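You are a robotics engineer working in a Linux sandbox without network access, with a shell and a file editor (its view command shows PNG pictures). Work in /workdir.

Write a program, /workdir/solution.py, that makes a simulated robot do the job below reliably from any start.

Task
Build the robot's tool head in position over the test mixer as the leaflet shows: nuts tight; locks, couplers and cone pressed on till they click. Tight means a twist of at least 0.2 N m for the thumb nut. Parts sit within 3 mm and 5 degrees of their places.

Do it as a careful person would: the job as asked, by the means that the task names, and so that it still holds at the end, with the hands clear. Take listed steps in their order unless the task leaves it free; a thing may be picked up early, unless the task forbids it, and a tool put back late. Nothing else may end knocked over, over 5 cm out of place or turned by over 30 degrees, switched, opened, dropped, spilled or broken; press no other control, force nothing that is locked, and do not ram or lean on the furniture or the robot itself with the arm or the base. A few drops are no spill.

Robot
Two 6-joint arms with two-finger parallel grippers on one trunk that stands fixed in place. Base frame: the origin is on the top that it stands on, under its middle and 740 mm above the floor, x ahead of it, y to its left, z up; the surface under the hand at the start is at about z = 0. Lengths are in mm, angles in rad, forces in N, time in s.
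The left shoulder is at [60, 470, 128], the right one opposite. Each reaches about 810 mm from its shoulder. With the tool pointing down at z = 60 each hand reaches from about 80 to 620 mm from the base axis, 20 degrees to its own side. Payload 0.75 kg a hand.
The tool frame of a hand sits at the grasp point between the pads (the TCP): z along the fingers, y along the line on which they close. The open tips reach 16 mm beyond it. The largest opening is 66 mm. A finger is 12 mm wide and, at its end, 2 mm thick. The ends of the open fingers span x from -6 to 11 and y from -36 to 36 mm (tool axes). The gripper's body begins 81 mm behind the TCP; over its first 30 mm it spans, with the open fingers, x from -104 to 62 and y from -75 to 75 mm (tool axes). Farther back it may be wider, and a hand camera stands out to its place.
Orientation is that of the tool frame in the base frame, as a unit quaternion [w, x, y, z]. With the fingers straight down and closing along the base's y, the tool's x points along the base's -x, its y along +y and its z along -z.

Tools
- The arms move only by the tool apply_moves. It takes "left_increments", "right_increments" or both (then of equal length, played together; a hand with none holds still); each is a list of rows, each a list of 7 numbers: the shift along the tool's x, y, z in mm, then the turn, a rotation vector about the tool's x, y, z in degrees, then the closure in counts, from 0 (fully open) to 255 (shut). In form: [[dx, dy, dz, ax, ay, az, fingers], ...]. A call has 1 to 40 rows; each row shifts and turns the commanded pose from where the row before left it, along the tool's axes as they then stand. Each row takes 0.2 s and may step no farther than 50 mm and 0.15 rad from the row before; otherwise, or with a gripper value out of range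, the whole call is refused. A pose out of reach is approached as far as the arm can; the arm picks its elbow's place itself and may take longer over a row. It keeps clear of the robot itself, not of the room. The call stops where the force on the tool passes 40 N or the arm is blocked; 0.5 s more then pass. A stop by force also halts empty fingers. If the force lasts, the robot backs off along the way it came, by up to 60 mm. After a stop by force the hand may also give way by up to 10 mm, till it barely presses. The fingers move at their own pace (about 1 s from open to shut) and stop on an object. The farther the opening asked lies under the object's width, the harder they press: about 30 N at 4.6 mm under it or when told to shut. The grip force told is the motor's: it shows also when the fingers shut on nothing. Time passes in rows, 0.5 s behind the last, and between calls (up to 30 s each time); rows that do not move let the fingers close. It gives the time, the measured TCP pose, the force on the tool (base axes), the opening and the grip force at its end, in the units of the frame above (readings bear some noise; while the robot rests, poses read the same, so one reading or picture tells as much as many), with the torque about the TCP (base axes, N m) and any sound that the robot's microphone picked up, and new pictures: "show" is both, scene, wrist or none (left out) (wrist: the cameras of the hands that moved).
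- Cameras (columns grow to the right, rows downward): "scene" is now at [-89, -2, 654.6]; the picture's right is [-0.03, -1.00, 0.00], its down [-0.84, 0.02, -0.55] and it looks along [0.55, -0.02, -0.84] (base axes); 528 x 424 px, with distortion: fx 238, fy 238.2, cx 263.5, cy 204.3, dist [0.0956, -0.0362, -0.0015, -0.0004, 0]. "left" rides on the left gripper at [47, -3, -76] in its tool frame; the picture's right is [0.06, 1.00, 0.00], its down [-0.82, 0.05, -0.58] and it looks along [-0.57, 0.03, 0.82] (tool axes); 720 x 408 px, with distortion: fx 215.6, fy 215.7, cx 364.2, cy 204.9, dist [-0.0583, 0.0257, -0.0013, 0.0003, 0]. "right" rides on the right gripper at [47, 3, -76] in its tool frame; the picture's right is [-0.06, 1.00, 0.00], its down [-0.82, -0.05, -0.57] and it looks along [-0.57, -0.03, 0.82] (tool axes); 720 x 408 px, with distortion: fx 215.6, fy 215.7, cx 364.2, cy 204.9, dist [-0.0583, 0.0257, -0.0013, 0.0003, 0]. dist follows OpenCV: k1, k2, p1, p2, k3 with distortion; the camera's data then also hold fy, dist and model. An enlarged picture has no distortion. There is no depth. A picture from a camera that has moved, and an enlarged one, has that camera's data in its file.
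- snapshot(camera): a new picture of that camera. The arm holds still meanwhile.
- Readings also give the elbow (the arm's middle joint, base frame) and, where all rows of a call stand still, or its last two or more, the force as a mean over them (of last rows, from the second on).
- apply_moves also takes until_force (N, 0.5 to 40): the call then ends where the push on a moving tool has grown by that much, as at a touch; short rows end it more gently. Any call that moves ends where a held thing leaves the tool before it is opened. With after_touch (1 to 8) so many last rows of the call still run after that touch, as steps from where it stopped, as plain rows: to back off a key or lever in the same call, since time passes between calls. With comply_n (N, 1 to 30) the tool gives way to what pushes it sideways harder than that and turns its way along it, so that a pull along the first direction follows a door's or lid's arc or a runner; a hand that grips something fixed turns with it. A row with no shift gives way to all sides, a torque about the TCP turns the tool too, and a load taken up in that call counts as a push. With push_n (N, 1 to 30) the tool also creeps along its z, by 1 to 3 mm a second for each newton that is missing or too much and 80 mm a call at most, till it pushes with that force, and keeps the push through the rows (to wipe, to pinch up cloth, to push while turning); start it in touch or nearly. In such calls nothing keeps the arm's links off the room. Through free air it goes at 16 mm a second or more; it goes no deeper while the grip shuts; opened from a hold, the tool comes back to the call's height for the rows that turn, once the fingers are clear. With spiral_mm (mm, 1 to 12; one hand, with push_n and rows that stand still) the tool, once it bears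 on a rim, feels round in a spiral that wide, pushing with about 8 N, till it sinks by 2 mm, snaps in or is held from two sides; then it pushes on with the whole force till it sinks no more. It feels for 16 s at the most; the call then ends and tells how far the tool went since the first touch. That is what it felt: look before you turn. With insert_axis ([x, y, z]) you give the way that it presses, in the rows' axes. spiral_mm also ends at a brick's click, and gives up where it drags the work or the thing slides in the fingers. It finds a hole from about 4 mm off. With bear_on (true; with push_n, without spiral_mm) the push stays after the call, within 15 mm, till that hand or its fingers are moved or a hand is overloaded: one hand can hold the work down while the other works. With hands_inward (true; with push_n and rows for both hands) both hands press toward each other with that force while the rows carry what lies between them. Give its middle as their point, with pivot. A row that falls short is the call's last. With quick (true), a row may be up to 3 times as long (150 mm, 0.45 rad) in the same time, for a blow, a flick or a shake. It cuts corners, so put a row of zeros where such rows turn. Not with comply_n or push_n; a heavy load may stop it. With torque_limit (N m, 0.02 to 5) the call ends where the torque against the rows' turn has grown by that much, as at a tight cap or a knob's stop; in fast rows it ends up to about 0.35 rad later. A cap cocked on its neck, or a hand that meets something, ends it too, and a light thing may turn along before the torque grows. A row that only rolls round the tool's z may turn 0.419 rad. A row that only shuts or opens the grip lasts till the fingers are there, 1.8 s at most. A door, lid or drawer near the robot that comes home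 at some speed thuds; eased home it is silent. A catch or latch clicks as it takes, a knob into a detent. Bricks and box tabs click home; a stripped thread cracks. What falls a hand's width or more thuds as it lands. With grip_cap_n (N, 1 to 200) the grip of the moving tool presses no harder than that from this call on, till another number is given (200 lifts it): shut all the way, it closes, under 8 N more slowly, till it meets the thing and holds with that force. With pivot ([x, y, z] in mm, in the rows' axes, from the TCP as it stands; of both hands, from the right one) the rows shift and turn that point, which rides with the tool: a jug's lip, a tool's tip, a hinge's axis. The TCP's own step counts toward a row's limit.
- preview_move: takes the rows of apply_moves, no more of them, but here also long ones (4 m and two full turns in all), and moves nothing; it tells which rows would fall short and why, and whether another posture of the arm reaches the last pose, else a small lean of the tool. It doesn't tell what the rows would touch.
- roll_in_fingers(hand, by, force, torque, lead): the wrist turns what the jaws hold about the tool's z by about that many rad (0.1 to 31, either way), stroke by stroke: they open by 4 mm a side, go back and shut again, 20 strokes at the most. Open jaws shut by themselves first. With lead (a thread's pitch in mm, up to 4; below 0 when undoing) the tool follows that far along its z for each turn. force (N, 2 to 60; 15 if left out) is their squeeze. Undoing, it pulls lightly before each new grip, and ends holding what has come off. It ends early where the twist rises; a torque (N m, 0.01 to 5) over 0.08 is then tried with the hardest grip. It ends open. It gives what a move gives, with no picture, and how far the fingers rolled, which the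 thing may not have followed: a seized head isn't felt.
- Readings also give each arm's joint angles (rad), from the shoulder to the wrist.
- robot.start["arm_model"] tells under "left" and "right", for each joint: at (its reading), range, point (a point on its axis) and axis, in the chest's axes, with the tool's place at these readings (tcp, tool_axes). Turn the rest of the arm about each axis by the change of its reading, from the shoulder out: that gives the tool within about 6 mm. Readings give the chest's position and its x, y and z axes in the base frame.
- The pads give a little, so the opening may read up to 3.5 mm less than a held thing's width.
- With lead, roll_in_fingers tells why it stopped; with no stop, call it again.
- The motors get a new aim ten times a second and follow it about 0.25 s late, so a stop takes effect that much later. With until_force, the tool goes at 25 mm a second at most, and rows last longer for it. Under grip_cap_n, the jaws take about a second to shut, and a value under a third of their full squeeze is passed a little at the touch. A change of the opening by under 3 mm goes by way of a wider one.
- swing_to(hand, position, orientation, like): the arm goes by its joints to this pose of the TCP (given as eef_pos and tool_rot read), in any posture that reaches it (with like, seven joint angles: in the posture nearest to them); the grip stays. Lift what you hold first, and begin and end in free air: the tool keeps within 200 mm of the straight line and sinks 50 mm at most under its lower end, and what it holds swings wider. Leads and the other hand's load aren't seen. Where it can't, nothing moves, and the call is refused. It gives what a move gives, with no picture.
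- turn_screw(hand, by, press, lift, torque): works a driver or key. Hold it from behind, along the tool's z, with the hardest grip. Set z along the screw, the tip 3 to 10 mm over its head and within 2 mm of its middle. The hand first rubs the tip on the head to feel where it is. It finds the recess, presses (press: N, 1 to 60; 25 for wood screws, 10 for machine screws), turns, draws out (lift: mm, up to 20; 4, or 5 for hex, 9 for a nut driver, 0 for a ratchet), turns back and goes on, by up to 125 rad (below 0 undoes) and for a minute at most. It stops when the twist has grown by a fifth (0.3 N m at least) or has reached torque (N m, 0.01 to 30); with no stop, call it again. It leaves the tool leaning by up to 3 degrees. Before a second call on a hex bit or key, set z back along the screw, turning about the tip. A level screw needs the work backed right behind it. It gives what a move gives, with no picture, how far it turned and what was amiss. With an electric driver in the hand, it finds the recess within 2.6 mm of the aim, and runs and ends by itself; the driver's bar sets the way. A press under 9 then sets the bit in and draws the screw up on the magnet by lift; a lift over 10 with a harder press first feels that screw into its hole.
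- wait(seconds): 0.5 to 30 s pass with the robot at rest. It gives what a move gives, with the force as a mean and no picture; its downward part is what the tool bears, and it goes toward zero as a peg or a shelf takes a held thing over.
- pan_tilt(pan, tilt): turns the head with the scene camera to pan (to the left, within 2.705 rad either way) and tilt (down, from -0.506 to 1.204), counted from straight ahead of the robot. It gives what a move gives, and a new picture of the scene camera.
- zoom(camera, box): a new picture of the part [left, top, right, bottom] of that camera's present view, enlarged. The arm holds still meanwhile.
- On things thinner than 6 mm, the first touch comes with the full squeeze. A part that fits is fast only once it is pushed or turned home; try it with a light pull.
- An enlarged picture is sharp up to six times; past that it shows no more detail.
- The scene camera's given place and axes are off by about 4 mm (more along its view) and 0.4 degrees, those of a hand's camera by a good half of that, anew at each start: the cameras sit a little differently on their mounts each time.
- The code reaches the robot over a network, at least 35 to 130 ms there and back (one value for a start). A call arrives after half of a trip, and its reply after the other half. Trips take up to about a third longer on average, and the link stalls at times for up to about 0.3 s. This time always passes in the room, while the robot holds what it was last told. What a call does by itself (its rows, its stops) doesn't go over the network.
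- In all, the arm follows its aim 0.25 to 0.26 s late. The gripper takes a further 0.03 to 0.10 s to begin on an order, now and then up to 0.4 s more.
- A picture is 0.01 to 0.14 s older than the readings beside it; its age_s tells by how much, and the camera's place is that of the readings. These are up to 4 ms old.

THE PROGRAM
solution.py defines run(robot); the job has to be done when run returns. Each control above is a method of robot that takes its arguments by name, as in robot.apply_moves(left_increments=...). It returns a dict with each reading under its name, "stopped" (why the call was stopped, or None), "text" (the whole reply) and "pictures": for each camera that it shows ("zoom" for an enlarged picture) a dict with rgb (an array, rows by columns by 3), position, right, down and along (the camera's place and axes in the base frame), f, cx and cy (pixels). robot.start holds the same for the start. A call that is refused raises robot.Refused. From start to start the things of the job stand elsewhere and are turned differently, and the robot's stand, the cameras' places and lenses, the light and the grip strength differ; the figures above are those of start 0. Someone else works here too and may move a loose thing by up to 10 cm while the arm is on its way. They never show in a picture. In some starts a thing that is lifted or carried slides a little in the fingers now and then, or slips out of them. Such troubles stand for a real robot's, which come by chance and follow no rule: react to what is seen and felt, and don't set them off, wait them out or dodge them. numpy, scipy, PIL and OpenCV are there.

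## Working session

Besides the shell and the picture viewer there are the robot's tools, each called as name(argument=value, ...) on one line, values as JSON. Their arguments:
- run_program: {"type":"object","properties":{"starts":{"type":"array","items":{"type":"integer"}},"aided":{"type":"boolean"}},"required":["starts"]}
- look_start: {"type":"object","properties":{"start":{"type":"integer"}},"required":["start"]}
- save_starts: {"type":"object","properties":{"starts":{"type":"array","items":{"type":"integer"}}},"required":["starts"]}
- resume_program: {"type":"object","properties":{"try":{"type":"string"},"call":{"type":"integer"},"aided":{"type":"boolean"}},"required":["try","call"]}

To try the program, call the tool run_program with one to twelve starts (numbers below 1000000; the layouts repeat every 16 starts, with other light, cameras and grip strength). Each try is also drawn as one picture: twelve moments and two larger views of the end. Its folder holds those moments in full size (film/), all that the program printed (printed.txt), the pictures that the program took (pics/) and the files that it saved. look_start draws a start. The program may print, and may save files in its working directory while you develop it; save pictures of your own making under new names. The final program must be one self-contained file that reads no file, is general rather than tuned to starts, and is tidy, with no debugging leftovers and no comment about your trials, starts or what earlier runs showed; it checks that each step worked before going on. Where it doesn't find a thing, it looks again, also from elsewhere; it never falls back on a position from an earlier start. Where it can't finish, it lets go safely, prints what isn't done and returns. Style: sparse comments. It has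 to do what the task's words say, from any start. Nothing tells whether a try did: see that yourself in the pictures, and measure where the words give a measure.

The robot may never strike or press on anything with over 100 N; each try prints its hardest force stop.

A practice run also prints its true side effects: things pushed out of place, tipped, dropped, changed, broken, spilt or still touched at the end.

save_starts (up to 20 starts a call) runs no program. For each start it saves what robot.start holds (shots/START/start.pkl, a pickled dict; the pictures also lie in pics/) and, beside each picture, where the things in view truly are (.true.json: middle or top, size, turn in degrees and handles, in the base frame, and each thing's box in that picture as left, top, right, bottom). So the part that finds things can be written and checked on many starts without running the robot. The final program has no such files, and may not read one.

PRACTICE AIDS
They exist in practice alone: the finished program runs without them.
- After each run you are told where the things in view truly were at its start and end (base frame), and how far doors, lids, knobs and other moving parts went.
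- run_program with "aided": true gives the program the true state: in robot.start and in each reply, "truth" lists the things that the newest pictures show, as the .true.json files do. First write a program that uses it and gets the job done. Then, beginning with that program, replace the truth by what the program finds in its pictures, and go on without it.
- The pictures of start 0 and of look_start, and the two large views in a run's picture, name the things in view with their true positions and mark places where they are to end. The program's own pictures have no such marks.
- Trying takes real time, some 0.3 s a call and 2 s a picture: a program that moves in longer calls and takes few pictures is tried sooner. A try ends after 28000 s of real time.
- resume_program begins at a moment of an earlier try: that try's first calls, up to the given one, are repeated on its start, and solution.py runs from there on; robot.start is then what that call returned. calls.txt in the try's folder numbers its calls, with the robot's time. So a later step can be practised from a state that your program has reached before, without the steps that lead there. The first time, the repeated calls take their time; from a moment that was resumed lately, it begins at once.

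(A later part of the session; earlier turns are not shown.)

```bash
cd /workdir && wc -l src/*.py && cat src/a_geom.py src/c_parts.py src/e_arm.py
```

```text
  182 src/a_geom.py
  214 src/b_vision.py
  104 src/c_parts.py
   94 src/d_survey.py
  339 src/e_arm.py
  186 src/f_plan.py
  138 src/g_table.py
  136 src/h_hands.py
  197 src/i_mount.py
  133 src/j_job.py
 1723 total
"""Builds the tool head over the test mixer, step by step as the leaflet shows.

Lengths are in mm. Every part has an edge model; the cameras lay these models on their pictures to tell
where the parts are, and the same fits keep a model of each arm's true pose up to date.
"""
from devtools import DEV  #dev
import re
from collections import namedtuple
from itertools import permutations

import cv2
import numpy as np
from scipy.spatial import cKDTree
from scipy.spatial.transform import Rotation

inv = np.linalg.inv
norm = np.linalg.norm
SIDES = (-1, 1)


class Trouble(Exception):
    """A step did not go as planned."""


# ---------------------------------------------------------------- poses

def pose(p=(0, 0, 0), R=np.eye(3)):
    T = np.eye(4)
    T[:3, :3], T[:3, 3] = R, p
    return T


def spin(v):
    return cv2.Rodrigues(np.array(v, float))[0]


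def turn_of(R):
    return Rotation.from_matrix(R[:3, :3]).as_rotvec()


def about_y(degrees):
    return spin([0, np.radians(degrees), 0])


def about_z(degrees):
    return spin([0, 0, np.radians(degrees)])


def yaw_of(T):
    return np.degrees(np.arctan2(T[1, 0] - T[0, 1], T[0, 0] + T[1, 1]))


def tilt_of(T):
    return np.degrees(np.arccos(np.clip(T[2, 2], -1, 1)))


def twist(v):
    return pose(v[:3], spin(v[3:]))


def twist_of(T):
    return np.r_[T[:3, 3], turn_of(T)]


def carry(T, P):
    return np.asarray(P, float) @ T[:3, :3].T + T[:3, 3]


def raised(T, dz):
    return pose((0, 0, dz)) @ T


def between(A, B, share):
    return pose(A[:3, 3] + share * (B[:3, 3] - A[:3, 3]), A[:3, :3] @ spin(share * turn_of(inv(A) @ B)))


def cube(p, half):
    return p + half * np.array([(i, j, k) for i in SIDES for j in SIDES for k in SIDES])


def spread(mm, degrees):
    """The covariance of a pose that may be off by so much along and about its axes."""
    return np.diag(np.r_[np.broadcast_to(mm, 3), np.radians(np.broadcast_to(degrees, 3))] ** 2 + 1e-10)


# ---------------------------------------------------------------- shapes

def block(x, y, sx, sy, z0, z1, soft=0.0):
    return 'block', np.array([x, y, (z0 + z1) / 2]), np.array([sx, sy, z1 - z0]) / 2, soft


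def rod(x, y, d, z0, z1, top=None, soft=0.0):
    return 'rod', np.array([x, y, (z0 + z1) / 2]), np.array([d, top or d, z1 - z0]) / 2, soft


def ring(x, y, d, z):
    return 'ring', np.array([x, y, z], float), np.array([d, d, 0]) / 2, 0.0


def patch(x, y, z, sx, sy, sz=0):
    return 'patch', np.array([x, y, z], float), np.array([sx, sy, sz]) / 2, 0.0


def wire(a, b):
    return 'wire', (np.array(a) + b) / 2, (np.array(b) - a) / 2, 0.0


def hulls(shape):
    """The corner points of each solid of a shape."""
    a = np.linspace(0, 2 * np.pi, 16, endpoint=False)
    for kind, c, h, _ in shape:
        if kind == 'block':
            yield cube(c, h)
        elif kind == 'rod':
            yield c + np.vstack([np.c_[r * np.cos(a), r * np.sin(a), 0 * a + z] for r, z in ((h[0], -h[2]), (h[1], h[2]))])


def outline(shape, eye, step):
    """Points on the edges of a shape that face the eye, and the edges' directions."""
    P, D = [], []

    def line(a, b):
        n = max(2, int(norm(b - a) / step))
        P.append(a + np.outer((np.arange(n) + 0.5) / n, b - a))
        D.append(np.tile((b - a) / norm(b - a), (n, 1)))

    def arc(c, r, mid, half):
        n = max(6, int(2 * half * r / step))
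        a = mid + half * (2 * (np.arange(n) + 0.5) / n - 1)
        P.append(c + r * np.c_[np.cos(a), np.sin(a), 0 * a])
        D.append(np.c_[-np.sin(a), np.cos(a), 0 * a])

    for kind, c, h, soft in shape:
        e = eye - c
        if kind in ('block', 'patch'):
            h = h - 0.3 * soft
            for k, i, j in ((0, 1, 2), (1, 2, 0), (2, 0, 1)):
                for si in (-1, 1)[:2 if h[i] else 1]:
                    for sj in (-1, 1)[:2 if h[j] else 1]:
                        if h[k] and (kind == 'patch' or si * e[i] > h[i] or sj * e[j] > h[j]):
                            a = np.zeros(3)
                            a[i], a[j] = si * h[i], sj * h[j]
                            line(c + a - np.eye(3)[k] * h[k], c + a + np.eye(3)[k] * h[k])
        elif kind == 'wire':
            line(c - h, c + h)
        elif kind == 'ring':
            arc(c, h[0], 0, np.pi)
        else:
            mid = np.arctan2(e[1], e[0])
            reach = (h[0] + h[1]) / 2 + e[2] * (h[1] - h[0]) / (2 * h[2])
            half = np.arccos(np.clip(reach / np.hypot(e[0], e[1]), -1, 1))
            for r, s in ((h[0], -1), (h[1], 1)):
                width = np.pi if s * e[2] > h[2] else half
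                if width > 0.2:
                    arc(c + [0, 0, s * (h[2] - 0.3 * soft)], r - 0.3 * soft, mid, width)
            for a in (mid - half, mid + half) if 0.2 < half < 3 else ():
                out = np.array([np.cos(a), np.sin(a), 0])
                line(c + h[0] * out - [0, 0, h[2] - soft], c + h[1] * out + [0, 0, h[2] - soft])
    return np.vstack(P), np.vstack(D)


def hidden(P, eye, shape, grow=-0.45):
    """Which points the solids of a shape hide from the eye."""
    out = np.zeros(len(P), bool)
    D = eye - P
    D[np.abs(D) < 1e-9] = 1e-9
    for kind, c, h, soft in shape:
        if kind not in ('block', 'rod'):
            continue
        Q = P - c
        h = np.maximum(h + grow - 0.3 * soft, 0.05)
        a, b = (-h - Q) / D, (h - Q) / D
        near, far = np.minimum(a, b), np.maximum(a, b)
        if kind == 'block':
            near, far = near.max(1), far.min(1)
        else:
            dd, qd = (D[:, :2] ** 2).sum(1), (Q[:, :2] * D[:, :2]).sum(1)
            root = np.sqrt(np.maximum(qd ** 2 - dd * ((Q[:, :2] ** 2).sum(1) - h[:2].min() ** 2), 0))
            near = np.maximum(near[:, 2], (-qd - root) / dd)
            far = np.minimum(far[:, 2], (-qd + root) / dd)
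        out |= (np.maximum(near, 0) < np.minimum(far, 1))
    return out
from b_vision import *  #dev


# ---------------------------------------------------------------- parts

# Paints as lightness, warmth and purpleness against the mat, with their tolerances.
YELLOW = (0.15, 1.75, -0.58), (0.25, 0.4, 0.18)
RED = (-0.33, 1.5, 0.55), (0.35, 0.4, 0.2)
BRASS = (-0.22, 1.55, -0.35), (0.25, 0.35, 0.15)
TAN = (-0.1, 1.1, -0.17), (0.35, 0.25, 0.1)
ORANGE = (-0.1, 1.7, 0.02), (0.3, 0.4, 0.2)
BLUE = (-0.05, -0.8, -0.05), (0.35, 0.35, 0.18)
BLACK = (-1.17, 0.28, 0.0), (0.3, 0.3, 0.18)
STEEL = (0.28, 0.38, 0.01), (0.22, 0.15, 0.1)
SLATE = (-0.37, 0.33, 0.01), (0.22, 0.13, 0.1)
CREAM = (0.52, 0.5, -0.02), (0.2, 0.17, 0.1)


class Kind:
    """A kind of part, in its own axes: x ahead, y along its length, z up from its foot.

    face: the size and height of its most telling painted face; ways: in how many turns about z it looks the
    same (0: round); width and tips: how wide it is where it is gripped, and how far down the fingertips go;
    entry: how far above its seat it first meets its mate; sunk: how deep it stands in the tray; weight in N.
    """

    def __init__(self, name, shape, face, paint, ways, width=0.0, tips=0.0, entry=0.0, sunk=0.0, weight=0.0,
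                 fastens=None):
        self.name, self.shape, self.face, self.paint, self.ways = name, shape, face, paint, ways
        self.width, self.tips, self.entry, self.sunk = width, tips, entry, sunk
        self.weight, self.fastens = weight, fastens
        self.corners = np.vstack(list(hulls(shape)))
        self.height = self.corners[:, 2].max()
        self.radius = norm(self.corners[:, :2], axis=1).max()


def screws(x, y, z):
    return [ring(i * x, j * y, d, z - dz) for i in SIDES for j in SIDES for d, dz in ((7, 1), (2.5, 0))]


POST_TOP, PIN_TOP, CUP_TOP, CUP_FLOOR = 94, 116.6, 48.4, 16
PINS, STUDS, SLOTS = 82, 48, 23.5
SENSOR_PORTS, AIR_PORTS = (21.8, 20), (-21.1, 20)

DOCK = Kind('dock', [
    block(0, 0, 120, 220, 0, 10, 1), block(0, 0, 62, 64.5, 10, 16, 1), block(-43.6, 0, 25.4, 68.4, 10, 43.3, 1.5),
    rod(0, 0, 50.4, 16, CUP_TOP), ring(0, 0, 37.2, CUP_TOP), *screws(53, 103, 12.5),
    *(block(0, s * PINS, 40, 22, 10, POST_TOP, 1) for s in SIDES),
    *(rod(0, s * PINS, 8, POST_TOP, PIN_TOP, soft=2) for s in SIDES)], (120, 220, 10), SLATE, 1)
TRAY = Kind('tray', [
    block(0, 0, 120.4, 200.4, 0, 6, 1), block(0, 15, 90, 160, 6, 20), *screws(53, 93, 8)],
    (120, 200, 6), CREAM, 1)
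VIAL = Kind('setting vial', [
    rod(0, 0, 31, 0, 36), rod(0, 0, 31, 36, 44), rod(0, 0, 31, 44, 53), rod(0, 0, 35, 53, 62, soft=1)],
    (35, 35, 62), YELLOW, 0, width=35, tips=50, entry=CUP_TOP - CUP_FLOOR)
PLATE = Kind('carrier plate', [
    block(0, 0, 52, 192, 0, 10), *(ring(0, s * PINS, 8.7, 10) for s in SIDES),
    *(rod(0, s * STUDS, 5.9, 10, 86, soft=1.5) for s in SIDES), *(patch(0, s * SLOTS, 10, 16.8, 9) for s in SIDES)],
    (52, 192, 10), STEEL, 2, width=52, tips=2, entry=PIN_TOP - POST_TOP, weight=2.7)
FINGER = Kind('gripper finger', [block(0, 0, 28, 14, 46, 57, 1), block(0, 0, 15.6, 7.7, 0, 46)],
              (28, 14, 57), TAN, 2, width=28, tips=48, entry=46, sunk=14)
LOCK = Kind('dock lock', [rod(0, 0, 18, 0, 18, soft=1.5)],
            (18, 18, 18), RED, 0, width=18, tips=6, entry=PIN_TOP - POST_TOP - 10, fastens='click')
BODY = Kind('gripper body', [
    block(0, 0, 60, 120, 14, 34), patch(-30, 0, 23.3, 0, 70, 16),
    *(block(0, s * STUDS, 52, 24, 0, 14) for s in SIDES), *(ring(0, s * STUDS, 7, 34) for s in SIDES),
    *(ring(SENSOR_PORTS[0], s * SENSOR_PORTS[1], d, 34) for s in SIDES for d in (16, 12.2)),
    *(ring(AIR_PORTS[0], s * AIR_PORTS[1], d, 34) for s in SIDES for d in (12, 8.1))],
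    (60, 120, 34), STEEL, 1, width=60, tips=21, entry=76, weight=3.4)
SENSOR = Kind('finger sensor', [rod(0, 0, 14, 14, 33, soft=1.5), ring(0, 0, 7.2, 33), rod(0, 0, 11.5, 0, 14)],
              (14, 14, 33), ORANGE, 0, width=14, tips=21, entry=14, sunk=14)
COUPLER = Kind('air coupler', [
    rod(0, 0, 15, 8.2, 15.6, soft=0.5), rod(0, 0, 13.8, 15.6, 27, soft=1.5), ring(0, 0, 5.2, 27), rod(0, 0, 7, 0, 8.2)],
    (14, 14, 27), BLUE, 0, width=14, tips=17, entry=8.2, sunk=8, fastens='click')
SLEEVE = Kind('spacer sleeve', [rod(0, 0, 18, 0, 20), ring(0, 0, 7.5, 20)],
              (18, 18, 20), BLACK, 0, width=18, tips=8, entry=42)
BAR = Kind('flange bar', [
    block(0, 0, 24, 124, 0, 8), *(ring(0, s * STUDS, 7.1, 8) for s in SIDES), rod(0, 0, 12, 8, 20, top=9.5)],
    (24, 124, 8), BLACK, 2, width=24, tips=1.5, entry=22)
NUT = Kind('thumb nut', [rod(0, 0, 25.5, 3.5, 14, soft=1), ring(0, 0, 6.5, 14), ring(0, 0, 24, 14)],
           (25, 25, 14), BRASS, 0, width=26, tips=4, entry=14, fastens='thread')
CONE = Kind('changer cone', [
    rod(0, 0, 40, 0, 6), rod(0, 0, 40, 6, 10), rod(0, 0, 40, 10, 16, soft=1), rod(0, 0, 21.5, 16, 32, top=15, soft=1)],
    (40, 40, 16), STEEL, 0, width=40, tips=5, entry=12, fastens='click')
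TRAY_TOP = 20


class Thing:
    def __init__(self, kind, T):
        self.kind, self.T = kind, T
        self.cov = spread((3, 3, 0), (0, 0, 1.5 if kind.ways else 0))
        self.caught, self.fast = kind.sunk, not kind.fastens

    @property
    def placed(self):
        return self.kind.shape, self.T

    @property
    def solids(self):
        return [carry(self.T, P) for P in hulls(self.kind.shape)]

    @property
    def middle(self):
        return carry(self.T, (0, 0, self.kind.height / 2))
from d_survey import *  #dev


# ---------------------------------------------------------------- arms

UPPER_ARM, FOREARM, HAND = 305.9, 300.0, 199.8
JOINT_LOW = np.array([-2.2, -1.7, 0.42, -1.4, 0.3, -2.95])
JOINT_HIGH = np.array([2.2, 1.18, 2.95, 1.4, 2.12, 2.95])
AXES = 2, 1, 1, 2, 1, 2
GIVE = np.array([0, 5, 5, 25, 25, 0]) * 1e-6
WIDEST = 66.0
DOWN = np.diag([-1.0, 1.0, -1.0])

# Sections of a finger (z; x from, to; y from, to beyond its tip's inner face) and of the rest of the hand.
FINGER_SECTIONS = (16, -1, 9.5, 0, 2), (-14, -12, 15.5, 3, 15.5), (-50, -31, 28, 4, 27), (-81, -31, 30, 4, 27)
HAND_BLOCKS = ((-22, 33, 75, -105, -81), (42, 62, 10, -100, -77), (-122, -22, 40, -150, -103),
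               (-35, 45, 50, -235, -105))


def upright(yaw, lean):
    """The tool's axes when it points down and then leans toward yaw, its camera trailing."""
    return about_z(yaw) @ about_y(-lean) @ DOWN


def loft(a, b, step):
    """Points on the skin of the solid between two sections."""
    a, b = np.array(a, float), np.array(b, float)
    spans = abs(a[0] - b[0]), max(a[2] - a[1], b[2] - b[1]), max(a[4] - a[3], b[4] - b[3])
    grid = np.stack(np.meshgrid(*(np.linspace(0, 1, int(s / step) + 2) for s in spans)), -1).reshape(-1, 3)
    t, u, v = grid[(grid % 1 == 0).any(1)].T
    z, x0, x1, y0, y1 = (a + np.outer(t, b - a)).T
    return np.c_[x0 + u * (x1 - x0), y0 + v * (y1 - y0), z]


def skin(shape, step=10):
    boxes = [(c - h, c + h) for kind, c, h, _ in shape if kind in ('block', 'rod')]
    return np.vstack([loft((a[2], a[0], b[0], a[1], b[1]), (b[2], a[0], b[0], a[1], b[1]), step) for a, b in boxes])


FINGER_PIECES = [loft(a, b, step) for a, b, step in zip(FINGER_SECTIONS, FINGER_SECTIONS[1:], (4, 7, 9))]
HAND_POINTS = np.vstack([loft((z0, x0, x1, -y, y), (z1, x0, x1, -y, y), 9 if z1 > -100 else 20)
                         for x0, x1, y, z0, z1 in HAND_BLOCKS])


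def fingers(opening):
    return [(P + [0, opening / 2, 0]) * [1, s, 1] for s in SIDES for P in FINGER_PIECES]


def finger_edges(opening):
    edges = []
    for s in SIDES:
        front, back = np.array([[9.2, s * opening / 2, 16], [-0.7, s * opening / 2, 16]])
        outer = front + [0, s * 1.63, 0]
        edges += [wire(front, back), wire(outer, outer + [5.68, s * 13.73, -30]),
                  wire(back, back + [-10.77, s * 2.97, -30])]
    return edges


class Arm:
    """Moves a hand to true poses.

    error holds what lies between the readings and the truth: joint offsets, sag, the base's and the camera's
    seat, and a rest that holds only near the present posture. A joint trails its command by an amount
    between two bounds, depending on which way it last went.
    """

    ERROR = np.r_[[0.03] * 6, 1e-5, 3e-5, 5e-5, 5e-5, 7, 7, 4, 0.003, 0.003, [0.8] * 3, [0.005] * 3,
                  [0.5] * 3, [0.003] * 3]

    def __init__(self, robot, side):
        self.robot, self.side = robot, side
        sign = 1 if side == 'left' else -1
        self.shoulder = np.array([60.0, sign * 470, 128])
        self.rest = pose((270, sign * 560, 290), DOWN)
        self.camera = Camera(robot, side)
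        self.error, self.cov = np.zeros(len(self.ERROR)), np.diag(self.ERROR ** 2)
        self.error[6:8] = -1.5e-5, -4e-5
        self.trail = np.array([(-2.5, -8, -13, -2.5, -3, -1.5), (2, 5, 2, 2, 2, 2.5)]) / 1000
        self.q, self.counts, self.load, self.held = None, 0, None, None
        self.added, self.sounds = np.zeros(6), []
        self.note(robot.start)
        self.command = self.read
        self.mount = inv(self.read) @ Picture(robot.start['pictures'][side]).cam
        self.mount[:3, 3] = 47, -3 * sign, -76
        self.given_mount = self.mount

    def links(self, q):
        """The frames of the six joints, the last one moved out to the TCP."""
        frames, T = [], pose(self.shoulder)
        for angle, axis, length in zip(q, AXES, (0, 0, UPPER_ARM, FOREARM, 0, HAND)):
            T = T @ pose((0, 0, length), spin(np.eye(3)[axis] * angle))
            frames.append(T)
        return frames

    def joints(self, T):
        wrist = T[:3, 3] - HAND * T[:3, 2] - self.shoulder
        bend = np.arccos(np.clip((wrist @ wrist - UPPER_ARM ** 2 - FOREARM ** 2) / (2 * UPPER_ARM * FOREARM), -1, 1))
        turn = np.arctan2(wrist[1], wrist[0])
        dip = np.arctan2(norm(wrist[:2]), wrist[2]) - np.arctan2(FOREARM * np.sin(bend), UPPER_ARM + FOREARM * np.cos(bend))
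        M = (spin([0, 0, turn]) @ spin([0, dip + bend, 0])).T @ T[:3, :3]
        return np.array([turn, dip, bend, np.arctan2(M[1, 2], M[0, 2]), np.arccos(np.clip(M[2, 2], -1, 1)),
                         np.arctan2(M[2, 1], -M[2, 0])])

    def levers(self, q, along):
        """The levers on the joints of a weight on the tool's axis."""
        frames = self.links(q)
        axes = np.array([F[:3, axis] for F, axis in zip(frames, AXES)])
        arms = carry(frames[5], (0, 0, along)) - np.array(frames)[:, :3, 3]
        return axes[:, 0] * arms[:, 1] - axes[:, 1] * arms[:, 0]

    def bent(self, q, error):
        return error[:6] + np.r_[0, error[6:10], 0] * self.levers(q, -90)

    def ends(self, error):
        base = pose(self.shoulder) @ twist(np.r_[error[10:15], 0]) @ pose(-self.shoulder)
        return base, twist(error[15:21] + error[21:])

    def truly(self, error):
        base, tip = self.ends(error)
        return base @ self.links(self.q + self.bent(self.q, error))[5] @ tip

    def readings_for(self, T):
        base, tip = self.ends(self.error)
        q = self.joints(inv(base) @ T @ inv(tip))
        return q - self.bent(q, self.error)

    def slack(self, T):
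        """How far the nearest joint would be from its limit."""
        base, tip = self.ends(self.error)
        q = self.joints(inv(base) @ T @ inv(tip))
        if q[2] < 0.05:
            return -1.0
        q = q - self.error[:6]
        return min((q - JOINT_LOW).min(), (JOINT_HIGH - q).min())

    def overreach(self, T):
        """By how many degrees the tool has to lean outward for its point to be within reach."""
        base, tip = self.ends(self.error)
        wrist = carry(inv(base) @ T @ inv(tip), (0, 0, -HAND)) - self.shoulder
        span = (UPPER_ARM + FOREARM) * np.cos((JOINT_LOW[2] + self.error[2] + 0.07) / 2)
        return max(0.0, norm(wrist) - span) / 2.7

    def within_reach(self, T):
        out = T[:2, 3] - self.shoulder[:2]
        lean = np.radians(min(25, self.overreach(T)))
        return pose(T[:3, 3], spin(np.array([out[1], -out[0], 0]) / norm(out) * lean) @ T[:3, :3])

    def note(self, reply):
        w, x, y, z = reply[self.side + '_tool_rot']
        self.reply, self.opening = reply, reply[self.side + '_gripper_width']
        self.force = np.array(reply[self.side + '_wrist_force'])
        self.sounds += re.findall(r'\w+', ' '.join(re.findall(r'heard:(.*)', reply['text'])))
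        self.note_pose(pose(reply[self.side + '_eef_pos'], Rotation.from_quat([x, y, z, w]).as_matrix()))

    def note_pose(self, read):
        self.read, q = read, self.joints(read)
        if self.q is not None:
            keep = np.r_[np.ones(21), np.full(6, 0.97 * np.exp(-norm(q - self.q) / 0.6))]
            self.error = self.error * keep
            self.cov = self.cov * np.outer(keep, keep) + np.diag((1 - keep ** 2) * self.ERROR ** 2)
        self.q = q
        self.tool = self.truly(self.error)

    @property
    def part(self):
        return self.tool @ self.held

    @property
    def weight(self):
        return self.load.kind.weight if self.load else 0.0

    def swing(self, T):
        x, y, z, w = Rotation.from_matrix(T[:3, :3]).as_quat()
        self.note(self.robot.swing_to(hand=self.side, position=T[:3, 3].tolist(), orientation=[w, x, y, z]))
        self.command, self.added = T, np.zeros(6)

    def restart(self):
        """After a stop the robot counts from the measured pose, and adds the arm's sag by itself."""
        self.command, self.added = self.read, self.bounds(self.q, 0).mean(0)

    def regain(self):
        if self.added.any():
            self.swing(self.links(self.joints(self.command) + self.added)[5])

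    def took(self, reply):
        """Notes a reply, and tells whether the call went as it was asked."""
        self.note(reply)
        stopped, short = reply['stopped'], 'out of reach' in reply['text']
        if stopped or short:
            self.restart()
        DEV.reply(self, reply)  #dev
        if self.load and (self.opening < self.load.kind.width - 8 or stopped and 'left the' in stopped):
            name, self.load = self.load.kind.name, None
            raise Trouble(f'the {name} slipped from the fingers')
        return not (stopped or short)

    def send(self, commands, **how):
        rows = []
        for T in commands:
            step = twist_of(inv(self.command) @ T).round(9)
            rows.append([*step[:3].tolist(), *np.degrees(step[3:]).tolist(), self.counts])
            self.command = T
        return self.took(self.robot.apply_moves(**{self.side + '_increments': rows}, **how))

    def go(self, *goals, step=24.0, touching=False, **how):
        """Goes straight from one pose to the next, and tells whether it got through without a stop."""
        q, last = self.q, self.tool
        lead, commands, command = self.joints(self.command) + self.added - q, [], self.command
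        for goal in map(self.within_reach, goals):
            if self.slack(goal) < -0.08:
                raise Trouble(f'a pose is beyond the {self.side} arm')
            n = int(max(norm(goal[:3, 3] - last[:3, 3]) / step, norm(turn_of(inv(last) @ goal)) / 0.1)) + 1
            for i in range(n):
                ahead = self.readings_for(between(last, goal, (i + 1) / n))
                lead, q = np.clip(lead + 15 * (ahead - q), *self.bounds(ahead, self.weight)), ahead
                aim = self.links(q + lead - self.added)[5]
                gap = twist_of(inv(command) @ aim)
                parts = int(max(norm(gap[:3]) / 48, norm(gap[3:]) / 0.145)) + 1
                commands += [between(command, aim, (k + 1) / parts) for k in range(parts)]
                command = aim
            last = goal
        commands.append(command)
        for i in range(0, len(commands), 40):
            if not self.send(commands[i:i + 40], **how):
                return False
        if not touching:
            self.learn_trail(lead, q + lead - self.q)
        DEV.went(self, goals[-1], lead, q)  #dev
        return True

    def bounds(self, q, weight):
        reach = UPPER_ARM * np.sin(q[1]) + FOREARM * np.sin(q[1] + q[2])
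        return self.trail - np.outer((8.7e-5, 1.7e-5), np.eye(6)[1]) * reach + weight * GIVE * self.levers(q, 15)

    def learn_trail(self, lead, seen):
        low, high = self.bounds(self.q, self.weight)
        share = (lead - low) / (high - low)
        heavy = np.array([0, 1, 1, 0, 0, 0])
        rates = np.where(heavy, 0.35 * np.array([share < 0.1, share > 0.9]), 0.2)
        self.trail = self.trail + rates * np.clip(seen - lead, -0.01, 0.01)
        self.trail[0] = np.minimum(self.trail[0], self.trail[1] - 0.003)

    def move(self, *goals, **how):
        if not self.go(*goals, **how):
            raise Trouble(f'the {self.side} arm was held up: {self.reply["stopped"] or "out of reach"}')

    def miss(self, goal, points):
        """How far points of the tool are from where the goal has them: sideways at most, and upward."""
        off = np.atleast_2d(carry(self.tool, points) - carry(goal, points))
        return norm(off[:, :2], axis=1).max(), off[:, 2].mean()

    def settle(self, goal, points, within, tries=5):
        """Comes down to the pose, till the given points of the tool are that near their places sideways."""
        for attempt in range(tries):
            aside, high = self.miss(goal, points)
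            if aside < within * (1 + 0.15 * attempt) and abs(high) < 2:
                return
            self.move(*([raised(goal, 4)] if high < 3 else []), goal, step=8)

    def roll_to(self, angle, pace=0.4, **how):
        """Turns the last joint alone, and tells whether it got there."""
        by = angle - self.joints(self.command)[5]
        n = int(abs(by) / pace) + 1
        return self.send([self.command @ pose(R=spin([0, 0, by * (i + 1) / n])) for i in range(n)], **how)

    def open_to(self, opening, **how):
        counts = int(round(255 * (1 - np.clip(opening, 0, WIDEST) / WIDEST)))
        if counts != self.counts:
            self.counts = counts
            self.send([self.command], **how)

    def points(self, T, opening, load=None):
        """Points on the hand, on the underside of the forearm and on a load, with the tool at T."""
        elbow, wrist = (F[:3, 3] for F in self.links(self.joints(T))[2:4])
        forearm = np.linspace(elbow, wrist, 20)[:, None] + [(i, j, -35) for i in (-20, 0, 20) for j in (-20, 0, 20)]
        own = np.vstack([*fingers(opening), HAND_POINTS, *([] if load is None else [load])])
        return np.vstack([carry(T, own), forearm.reshape(-1, 3)])

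    def picture(self, points=None):
        pic = self.camera.take(None if points is None else carry(inv(self.tool @ self.mount), points))
        self.note_pose(pic.cam @ inv(self.given_mount))
        pic.cam = self.tool @ self.mount
        pic.mask = pic.covered([carry(self.tool, P[P[:, 2] > -62]) for P in fingers(self.opening)], 0.012 * pic.f)
        return pic

    def find_fingers(self, opening):
        """Measures where the camera sits from where it sees the fingertips."""
        self.open_to(opening)
        edges = finger_edges(self.opening)
        pic = self.camera.take(carry(inv(self.mount), [(5, s * (self.opening / 2 + 18), 10) for s in SIDES]))
        pic.cam = self.mount
        fit = Fit(pic, [(edges, np.eye(4))], [], np.eye(4), spread(3, 0), search=7)
        DEV.fit('fingers', pic, fit, [(edges, np.eye(4))], [])  #dev
        if fit.score > 0.6:
            self.mount = inv(fit.move) @ self.mount
        return fit.score > 0.6

    def observe(self, pic, things, others, loose=None, least=0.45, trusted=0.0):
        """Lays things on a picture of this hand's camera, and corrects the arm's model and a loose thing by it.

        A fit that scores less than trusted is tried again without regard to the model.
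        """
        frame, placed, cov = pose(things[0].middle), [t.placed for t in things], self.cov
        pic.cam = self.tool @ self.mount

        def seeming(error):
            return inv(frame) @ self.tool @ inv(self.truly(error)) @ frame

        A = np.array([twist_of(seeming(self.error + d)) / d.sum() for d in np.diag(self.ERROR / 100)]).T
        own = loose.cov if loose else np.zeros((6, 6))
        prior = A @ cov @ A.T + own
        sd, size = np.sqrt(np.diag(prior)), things[0].kind.radius
        guesses = [np.eye(6)[5] * sd[5] * k for k in ((0, -1.3, 1.3) if sd[5] * size > 3 else (0,))]
        fit = Fit(pic, placed, others, frame, prior, search=3 + 3 * sd[:3].max(),
                  reach=np.clip(1.5 * sd[3:].max() * size, 1.5, 8), guesses=guesses)
        if fit.score < trusted:
            guesses = [fit.x + (0, 0, 0, a, b, 0) for a, b in ((0, 0), (0.05, 0), (-0.05, 0), (0, 0.05), (0, -0.05))]
            free = Fit(pic, placed, others, frame, spread(25, 5), search=10, reach=4, guesses=guesses)
            if free.score > max(0.6, fit.score + 0.05) and free.count > 150:
                for doubt in 0.001 * 3.0 ** np.arange(7):
                    if free.x @ inv(prior + free.cov) @ free.x > 12:
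                        cov = self.cov + doubt * np.diag(self.ERROR ** 2)
                        prior = A @ cov @ A.T + own
                fit = Fit(pic, placed, others, frame, prior, reach=0.5, guesses=[free.x])
        DEV.fit(things[0].kind.name, pic, fit, placed, others)  #dev
        if fit.score < least or fit.x @ inv(prior) @ fit.x > 80:
            return False
        gain, own_gain = cov @ A.T @ inv(prior), own @ inv(prior)
        error, shift = self.error, np.zeros(6)
        for _ in range(3):
            rest = twist_of(twist(fit.x) @ inv(seeming(error) @ twist(shift)))
            error, shift = error + gain @ rest, shift + own_gain @ rest
        self.error, self.cov = error, cov - gain @ (prior - fit.cov) @ gain.T
        self.tool = self.truly(error)
        pic.cam = self.tool @ self.mount
        if loose:
            loose.T = frame @ twist(shift) @ inv(frame) @ loose.T
            loose.cov = own - 0.8 * own_gain @ (prior - fit.cov) @ own_gain.T
        return True
```

```bash
cd /workdir && cat src/h_hands.py src/j_job.py
```

```text
from g_table import *  #dev


# ---------------------------------------------------------------- looking and handling

class Hands:
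    def __init__(self, robot):
        self.robot, self.table = robot, Table(robot)
        self.arms = [Arm(robot, 'right'), Arm(robot, 'left')]

    def heard(self, sound):
        return sum(arm.sounds.count(sound) for arm in self.arms)

    def park(self, arm):
        if norm(arm.tool[:3, 3] - arm.rest[:3, 3]) > 40:
            self.travel(arm, arm.rest)

    def travel(self, arm, goal):
        if goal is not arm.rest:
            self.park(self.arms[arm is self.arms[0]])
        arm.regain()
        arm.move(*route(arm, self.table.room(), goal), step=30)

    def viewpoint(self, arm, point, swing=0):
        """A pose from which the hand's camera overlooks the point."""
        toward = point[:2] - arm.shoulder[:2]
        yaw = np.degrees(np.arctan2(toward[1], toward[0])) + swing
        room = self.table.room()
        for back in (30, 70, 110, 150, 190, 230):
            T = pose((*point[:2], max(190, point[2] + 90)), about_z(yaw)) @ pose((-back, 0, 0), DOWN)
            T = raised(T, room.lift(arm.points(T, WIDEST)))
            if arm.slack(T) > 0.15 and norm(T[:2, 3] - arm.shoulder[:2]) > 190:
                return T
        return None

    def overlook(self, point):
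        """Takes the nearer hand to where it sees the point."""
        arm = self.arms[int(point[1] > 0)]
        goal = self.viewpoint(arm, point)
        if goal is None:
            return None
        self.travel(arm, goal)
        arm.open_to(WIDEST)
        return arm

    def calibrate(self, arm):
        """Learns how the arm truly stands, from views of the large things."""
        table = self.table
        if not any(arm.find_fingers(opening) for opening in (40, 55, 25)):
            raise Trouble(f"the {arm.side} hand's camera does not make out the fingers")
        arm.open_to(WIDEST)
        large = [t for t in table.things if t.kind.radius > 60 and t is not table.dock and t.kind is not BAR]
        near = min(large, key=lambda t: norm(t.T[:3, 3] - arm.shoulder))
        seen = 0
        for mark, swing in (near, 0), (table.dock, 0), (table.dock, 45), (table.dock, -45), (near, -60), (near, 60):
            goal = self.viewpoint(arm, mark.middle, swing)
            if goal is not None:
                self.travel(arm, goal)
                pic = arm.picture(cube(mark.middle, np.array([1, 1, 0]) * (mark.kind.radius + (0 if seen else 60))))
                seen += arm.observe(pic, [mark], table.others(mark), None if mark is table.dock else mark,
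                                    trusted=mark.kind.radius > 100)
        if seen < 3:
            raise Trouble(f"the {arm.side} hand's camera does not make out the things")

    def search(self):
        """Looks with the hands' cameras for parts that the head's camera does not find."""
        behind_dock = carry(self.table.dock.T, [(90, -100, 0), (90, 100, 0)])
        for point in *behind_dock, *(np.array([x, y, 0.0]) for y in (-250, -500, 250, 500, 0) for x in (420, 200)):
            if self.table.missing() and (arm := self.overlook(point)):
                self.table.add_missing([arm.picture()], point[:2] - 220, point[:2] + 220)

    def sight(self, arm, thing, margin):
        pic = arm.picture(cube(thing.middle, np.ptp(np.vstack(thing.solids), axis=0) / 2 + [margin, margin, 0]))
        if not arm.observe(pic, [thing], self.table.others(thing), thing):
            self.table.loose.remove(thing)
            raise Trouble(f'the {thing.kind.name} is not where it was')

    def sight_load(self, arm, pic):
        """Corrects where the part sits in the fingers."""
        load, frame = [(arm.load.kind.shape, arm.part)], arm.tool @ pose(PAD)
        others = [t.placed for t in self.table.assembly]
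        snug = Fit(pic, load, others, frame, spread((0.6, 0.4, 0.4), (0.4, 0.7, 0.5)), search=2)
        slid = Fit(pic, load, others, frame, spread((3, 0.4, 4), (0.4, 8, 0.5)), search=10, reach=3)
        fit = slid if slid.score > snug.score + 0.2 and slid.count > 40 else snug
        DEV.log('  slid', slid.score, slid.x * [1, 1, 1, 57.3, 57.3, 57.3], 'snug', snug.score)  #dev
        DEV.fit('held ' + arm.load.kind.name, pic, fit, load, others)  #dev
        if np.abs(fit.x * [1, 1, 1, 57.3, 57.3, 57.3]).max() > 1.5: DEV.say('SLID', fit.score, fit.x * [1, 1, 1, 57.3, 57.3, 57.3])  #dev
        if fit.score > 0.4:
            arm.held = inv(arm.tool) @ fit.move @ arm.part

    def close_look(self, arm):
        kind = arm.load.kind
        pic = arm.picture(np.vstack([carry(arm.part, kind.corners), cube(carry(arm.part, (0, 0, -15)), 35)]))
        self.sight_load(arm, pic)
        return pic

    def sight_assembly(self, arm, pic, extra):
        things = self.table.assembly
        return arm.observe(pic, things, [*self.table.others(*things), *extra], least=0.35, trusted=0.6)

    def pick(self, thing, way):
        arm, kind = way.arm, thing.kind
        grip = inv(thing.T) @ way.start @ way.grip
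        over = kind.face[2] - kind.tips
        self.travel(arm, above(arm, thing.T @ grip, over + 50))
        arm.open_to(opening_for(kind))
        self.sight(arm, thing, 40)
        arm.move(above(arm, thing.T @ grip, over + 7), step=15)
        self.sight(arm, thing, 12)
        arm.settle(above(arm, thing.T @ grip, over + 7), PAD, 1.5)
        arm.move(thing.T @ grip, step=6)
        arm.settle(thing.T @ grip, PAD, 1.2, tries=2)
        arm.open_to(0)
        DEV.say('gripped', kind.name, arm.opening)  #dev
        self.table.loose.remove(thing)
        if not -5 < arm.opening - kind.width < 2:
            self.let_go(arm, kind)
            raise Trouble(f'the fingers did not close well on the {kind.name}')
        off = twist_of(pose(-PAD) @ inv(arm.tool) @ thing.T @ grip @ pose(PAD)) * [1, 0, 1, 0, 1, 0]
        arm.load, arm.held = thing, pose(PAD) @ twist(off) @ pose(-PAD) @ inv(way.grip)
        DEV.log('  off', off * [1, 1, 1, 57.3, 57.3, 57.3])  #dev
        arm.move(above(arm, arm.tool, thing.caught + 6), step=5)
        arm.move(above(arm, arm.tool, 45), step=12)

    def let_go(self, arm, kind):
        arm.load = None
        arm.open_to(opening_for(kind))
        arm.go(above(arm, arm.tool, kind.face[2] - kind.tips + 12), step=8)

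    def set_down(self, arm, spot):
        kind = arm.load.kind
        self.travel(arm, raised(spot, 16) @ inv(arm.held))
        self.close_look(arm)
        arm.go(raised(spot, -2) @ inv(arm.held), step=4, touching=True)
        self.table.loose.append(Thing(kind, pose((*arm.part[:2, 3], 0), about_z(yaw_of(arm.part)))))
        self.let_go(arm, kind)
from i_mount import *  #dev


# ---------------------------------------------------------------- the job

# The leaflet's steps: the part, what it goes on, and its seats on that.
STEPS = [
    (VIAL, DOCK, [(0, 0, CUP_FLOOR)]),
    (PLATE, DOCK, [(0, 0, POST_TOP)]),
    (FINGER, PLATE, pair(0, SLOTS, -36)),
    (LOCK, DOCK, pair(0, PINS, POST_TOP + 10)),
    (BODY, PLATE, [(0, 0, 10)]),
    (SENSOR, BODY, pair(*SENSOR_PORTS, 20)),
    (COUPLER, BODY, pair(*AIR_PORTS, 25.8)),
    (SLEEVE, PLATE, pair(0, STUDS, 44)),
    (BAR, PLATE, [(0, 0, 64)]),
    (NUT, PLATE, pair(0, STUDS, 72)),
    (CONE, BAR, [(0, 0, 8)]),
]


class Job(Fitter):
    def __init__(self, robot):
        super().__init__(robot)
        self.banned, self.pops, self.tried_seat = [], 0, None

    def prepare(self):
        for arm in self.arms:
            arm.swing(arm.rest)
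        self.table.survey()
        for arm in self.arms:
            self.calibrate(arm)
        self.search()

    def seats(self, parent, places):
        """The seats of a step that are still empty."""
        base = next(t for t in self.table.assembly if t.kind is parent)
        seats = [pose(carry(base.T, p), self.table.dock.T[:3, :3]) for p in places]
        return [T for T in seats if all(norm(t.T[:3, 3] - T[:3, 3]) > 4 for t in self.table.built)]

    def advance(self, kind, seats):
        """Takes one part of the kind to its seat, or nearer to it."""
        things = [t for t in self.table.loose if t.kind is kind]
        if not things:
            raise Trouble(f'no {kind.name} is to be seen')
        ways = [[self.table.plan(self.arms, t, seat, self.banned) for seat in seats] for t in things]
        order = min(permutations(range(len(seats)), len(things)),
                    key=lambda order: sum(min(row[k].cost, 99) for row, k in zip(ways, order)))
        thing, way = min(((t, row[k]) for t, row, k in zip(things, ways, order)), key=lambda o: o[1].cost)
        if way.cost == np.inf:
            raise Trouble(f'no hand gets at the {kind.name}')
        DEV.say('carry', kind.name, way.arm.side, way.cost, thing.T[:3, 3], way.end[:3, 3], 'lean', float(180 - tilt_of(way.grip)))  #dev
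        self.banned.append(way.start @ way.grip)
        self.pick(thing, way)
        self.banned[-1] = way.end @ way.grip
        if way.end[2, 3] > 0:
            self.tried_seat = kind, way.end
            self.mount(way.arm, way.end)
            self.tried_seat = None
        else:
            self.set_down(way.arm, way.end)
        self.banned.pop()

    def fasten(self):
        """Tightens or presses on what is not fast yet, and presses on again what may have come off."""
        for thing in self.table.built:
            if not thing.fast:
                thing.fast = self.screw(thing) if thing.kind.fastens == 'thread' else self.push_home(thing)
                if not thing.fast:
                    raise Trouble(f'the {thing.kind.name} is not fast')
        off = self.heard('pop') - self.pops
        for thing in self.table.built:
            if off > 0 and thing.kind.fastens == 'click':
                off -= self.push_home(thing)
        self.pops = self.heard('pop')

    def clear_hand(self, arm):
        """Puts down what the hand holds, and takes it to its resting place."""
        if arm.load:
            kind = arm.load.kind
            if self.tried_seat and norm(arm.part[:2, 3] - self.tried_seat[1][:2, 3]) < 12:
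                self.withdraw(arm, self.tried_seat[1])
            self.set_down(arm, self.table.spot_for(arm))
        if norm(arm.tool[:3, 3] - arm.rest[:3, 3]) > 40:
            arm.go(above(arm, arm.tool, np.clip(130 - arm.tool[2, 3], 20, 80)), step=10)
            self.park(arm)

    def recover(self):
        for arm in self.arms:
            self.clear_hand(arm)
        self.table.survey()
        if self.tried_seat and self.tried_seat[0] in self.table.missing():
            kind, seat = self.tried_seat
            self.inspect(self.overlook(carry(seat, (0, 0, kind.height))), kind, seat)
        self.tried_seat = None
        self.search()

    def do_step(self, kind, parent, places):
        troubles = 0
        while True:
            try:
                if troubles % 2:
                    troubles += 1
                    self.recover()
                self.fasten()
                if not (seats := self.seats(parent, places)):
                    return
                self.advance(kind, seats)
            except (Trouble, self.robot.Refused) as trouble:
                DEV.say('TROUBLE', trouble)  #dev
                troubles += 1
                if troubles > 7:
                    raise

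    def build(self):
        first = DEV.load(self, DEV.resume, globals()) if DEV.resume else None  #dev
        if first is None:  #dev
            self.prepare()  #dev
        for k, step in enumerate(STEPS):
            if k < (first or 0): continue  #dev
            DEV.save(self, k)  #dev
            if k >= DEV.stop: break  #dev
            self.do_step(*step)
        for arm in self.arms:
            self.park(arm)


def run(robot):
    robot = DEV.start(robot, globals())  #dev
    try:
        Job(robot).build()
    except (Trouble, robot.Refused) as trouble:
        print('Not done:', trouble)
```

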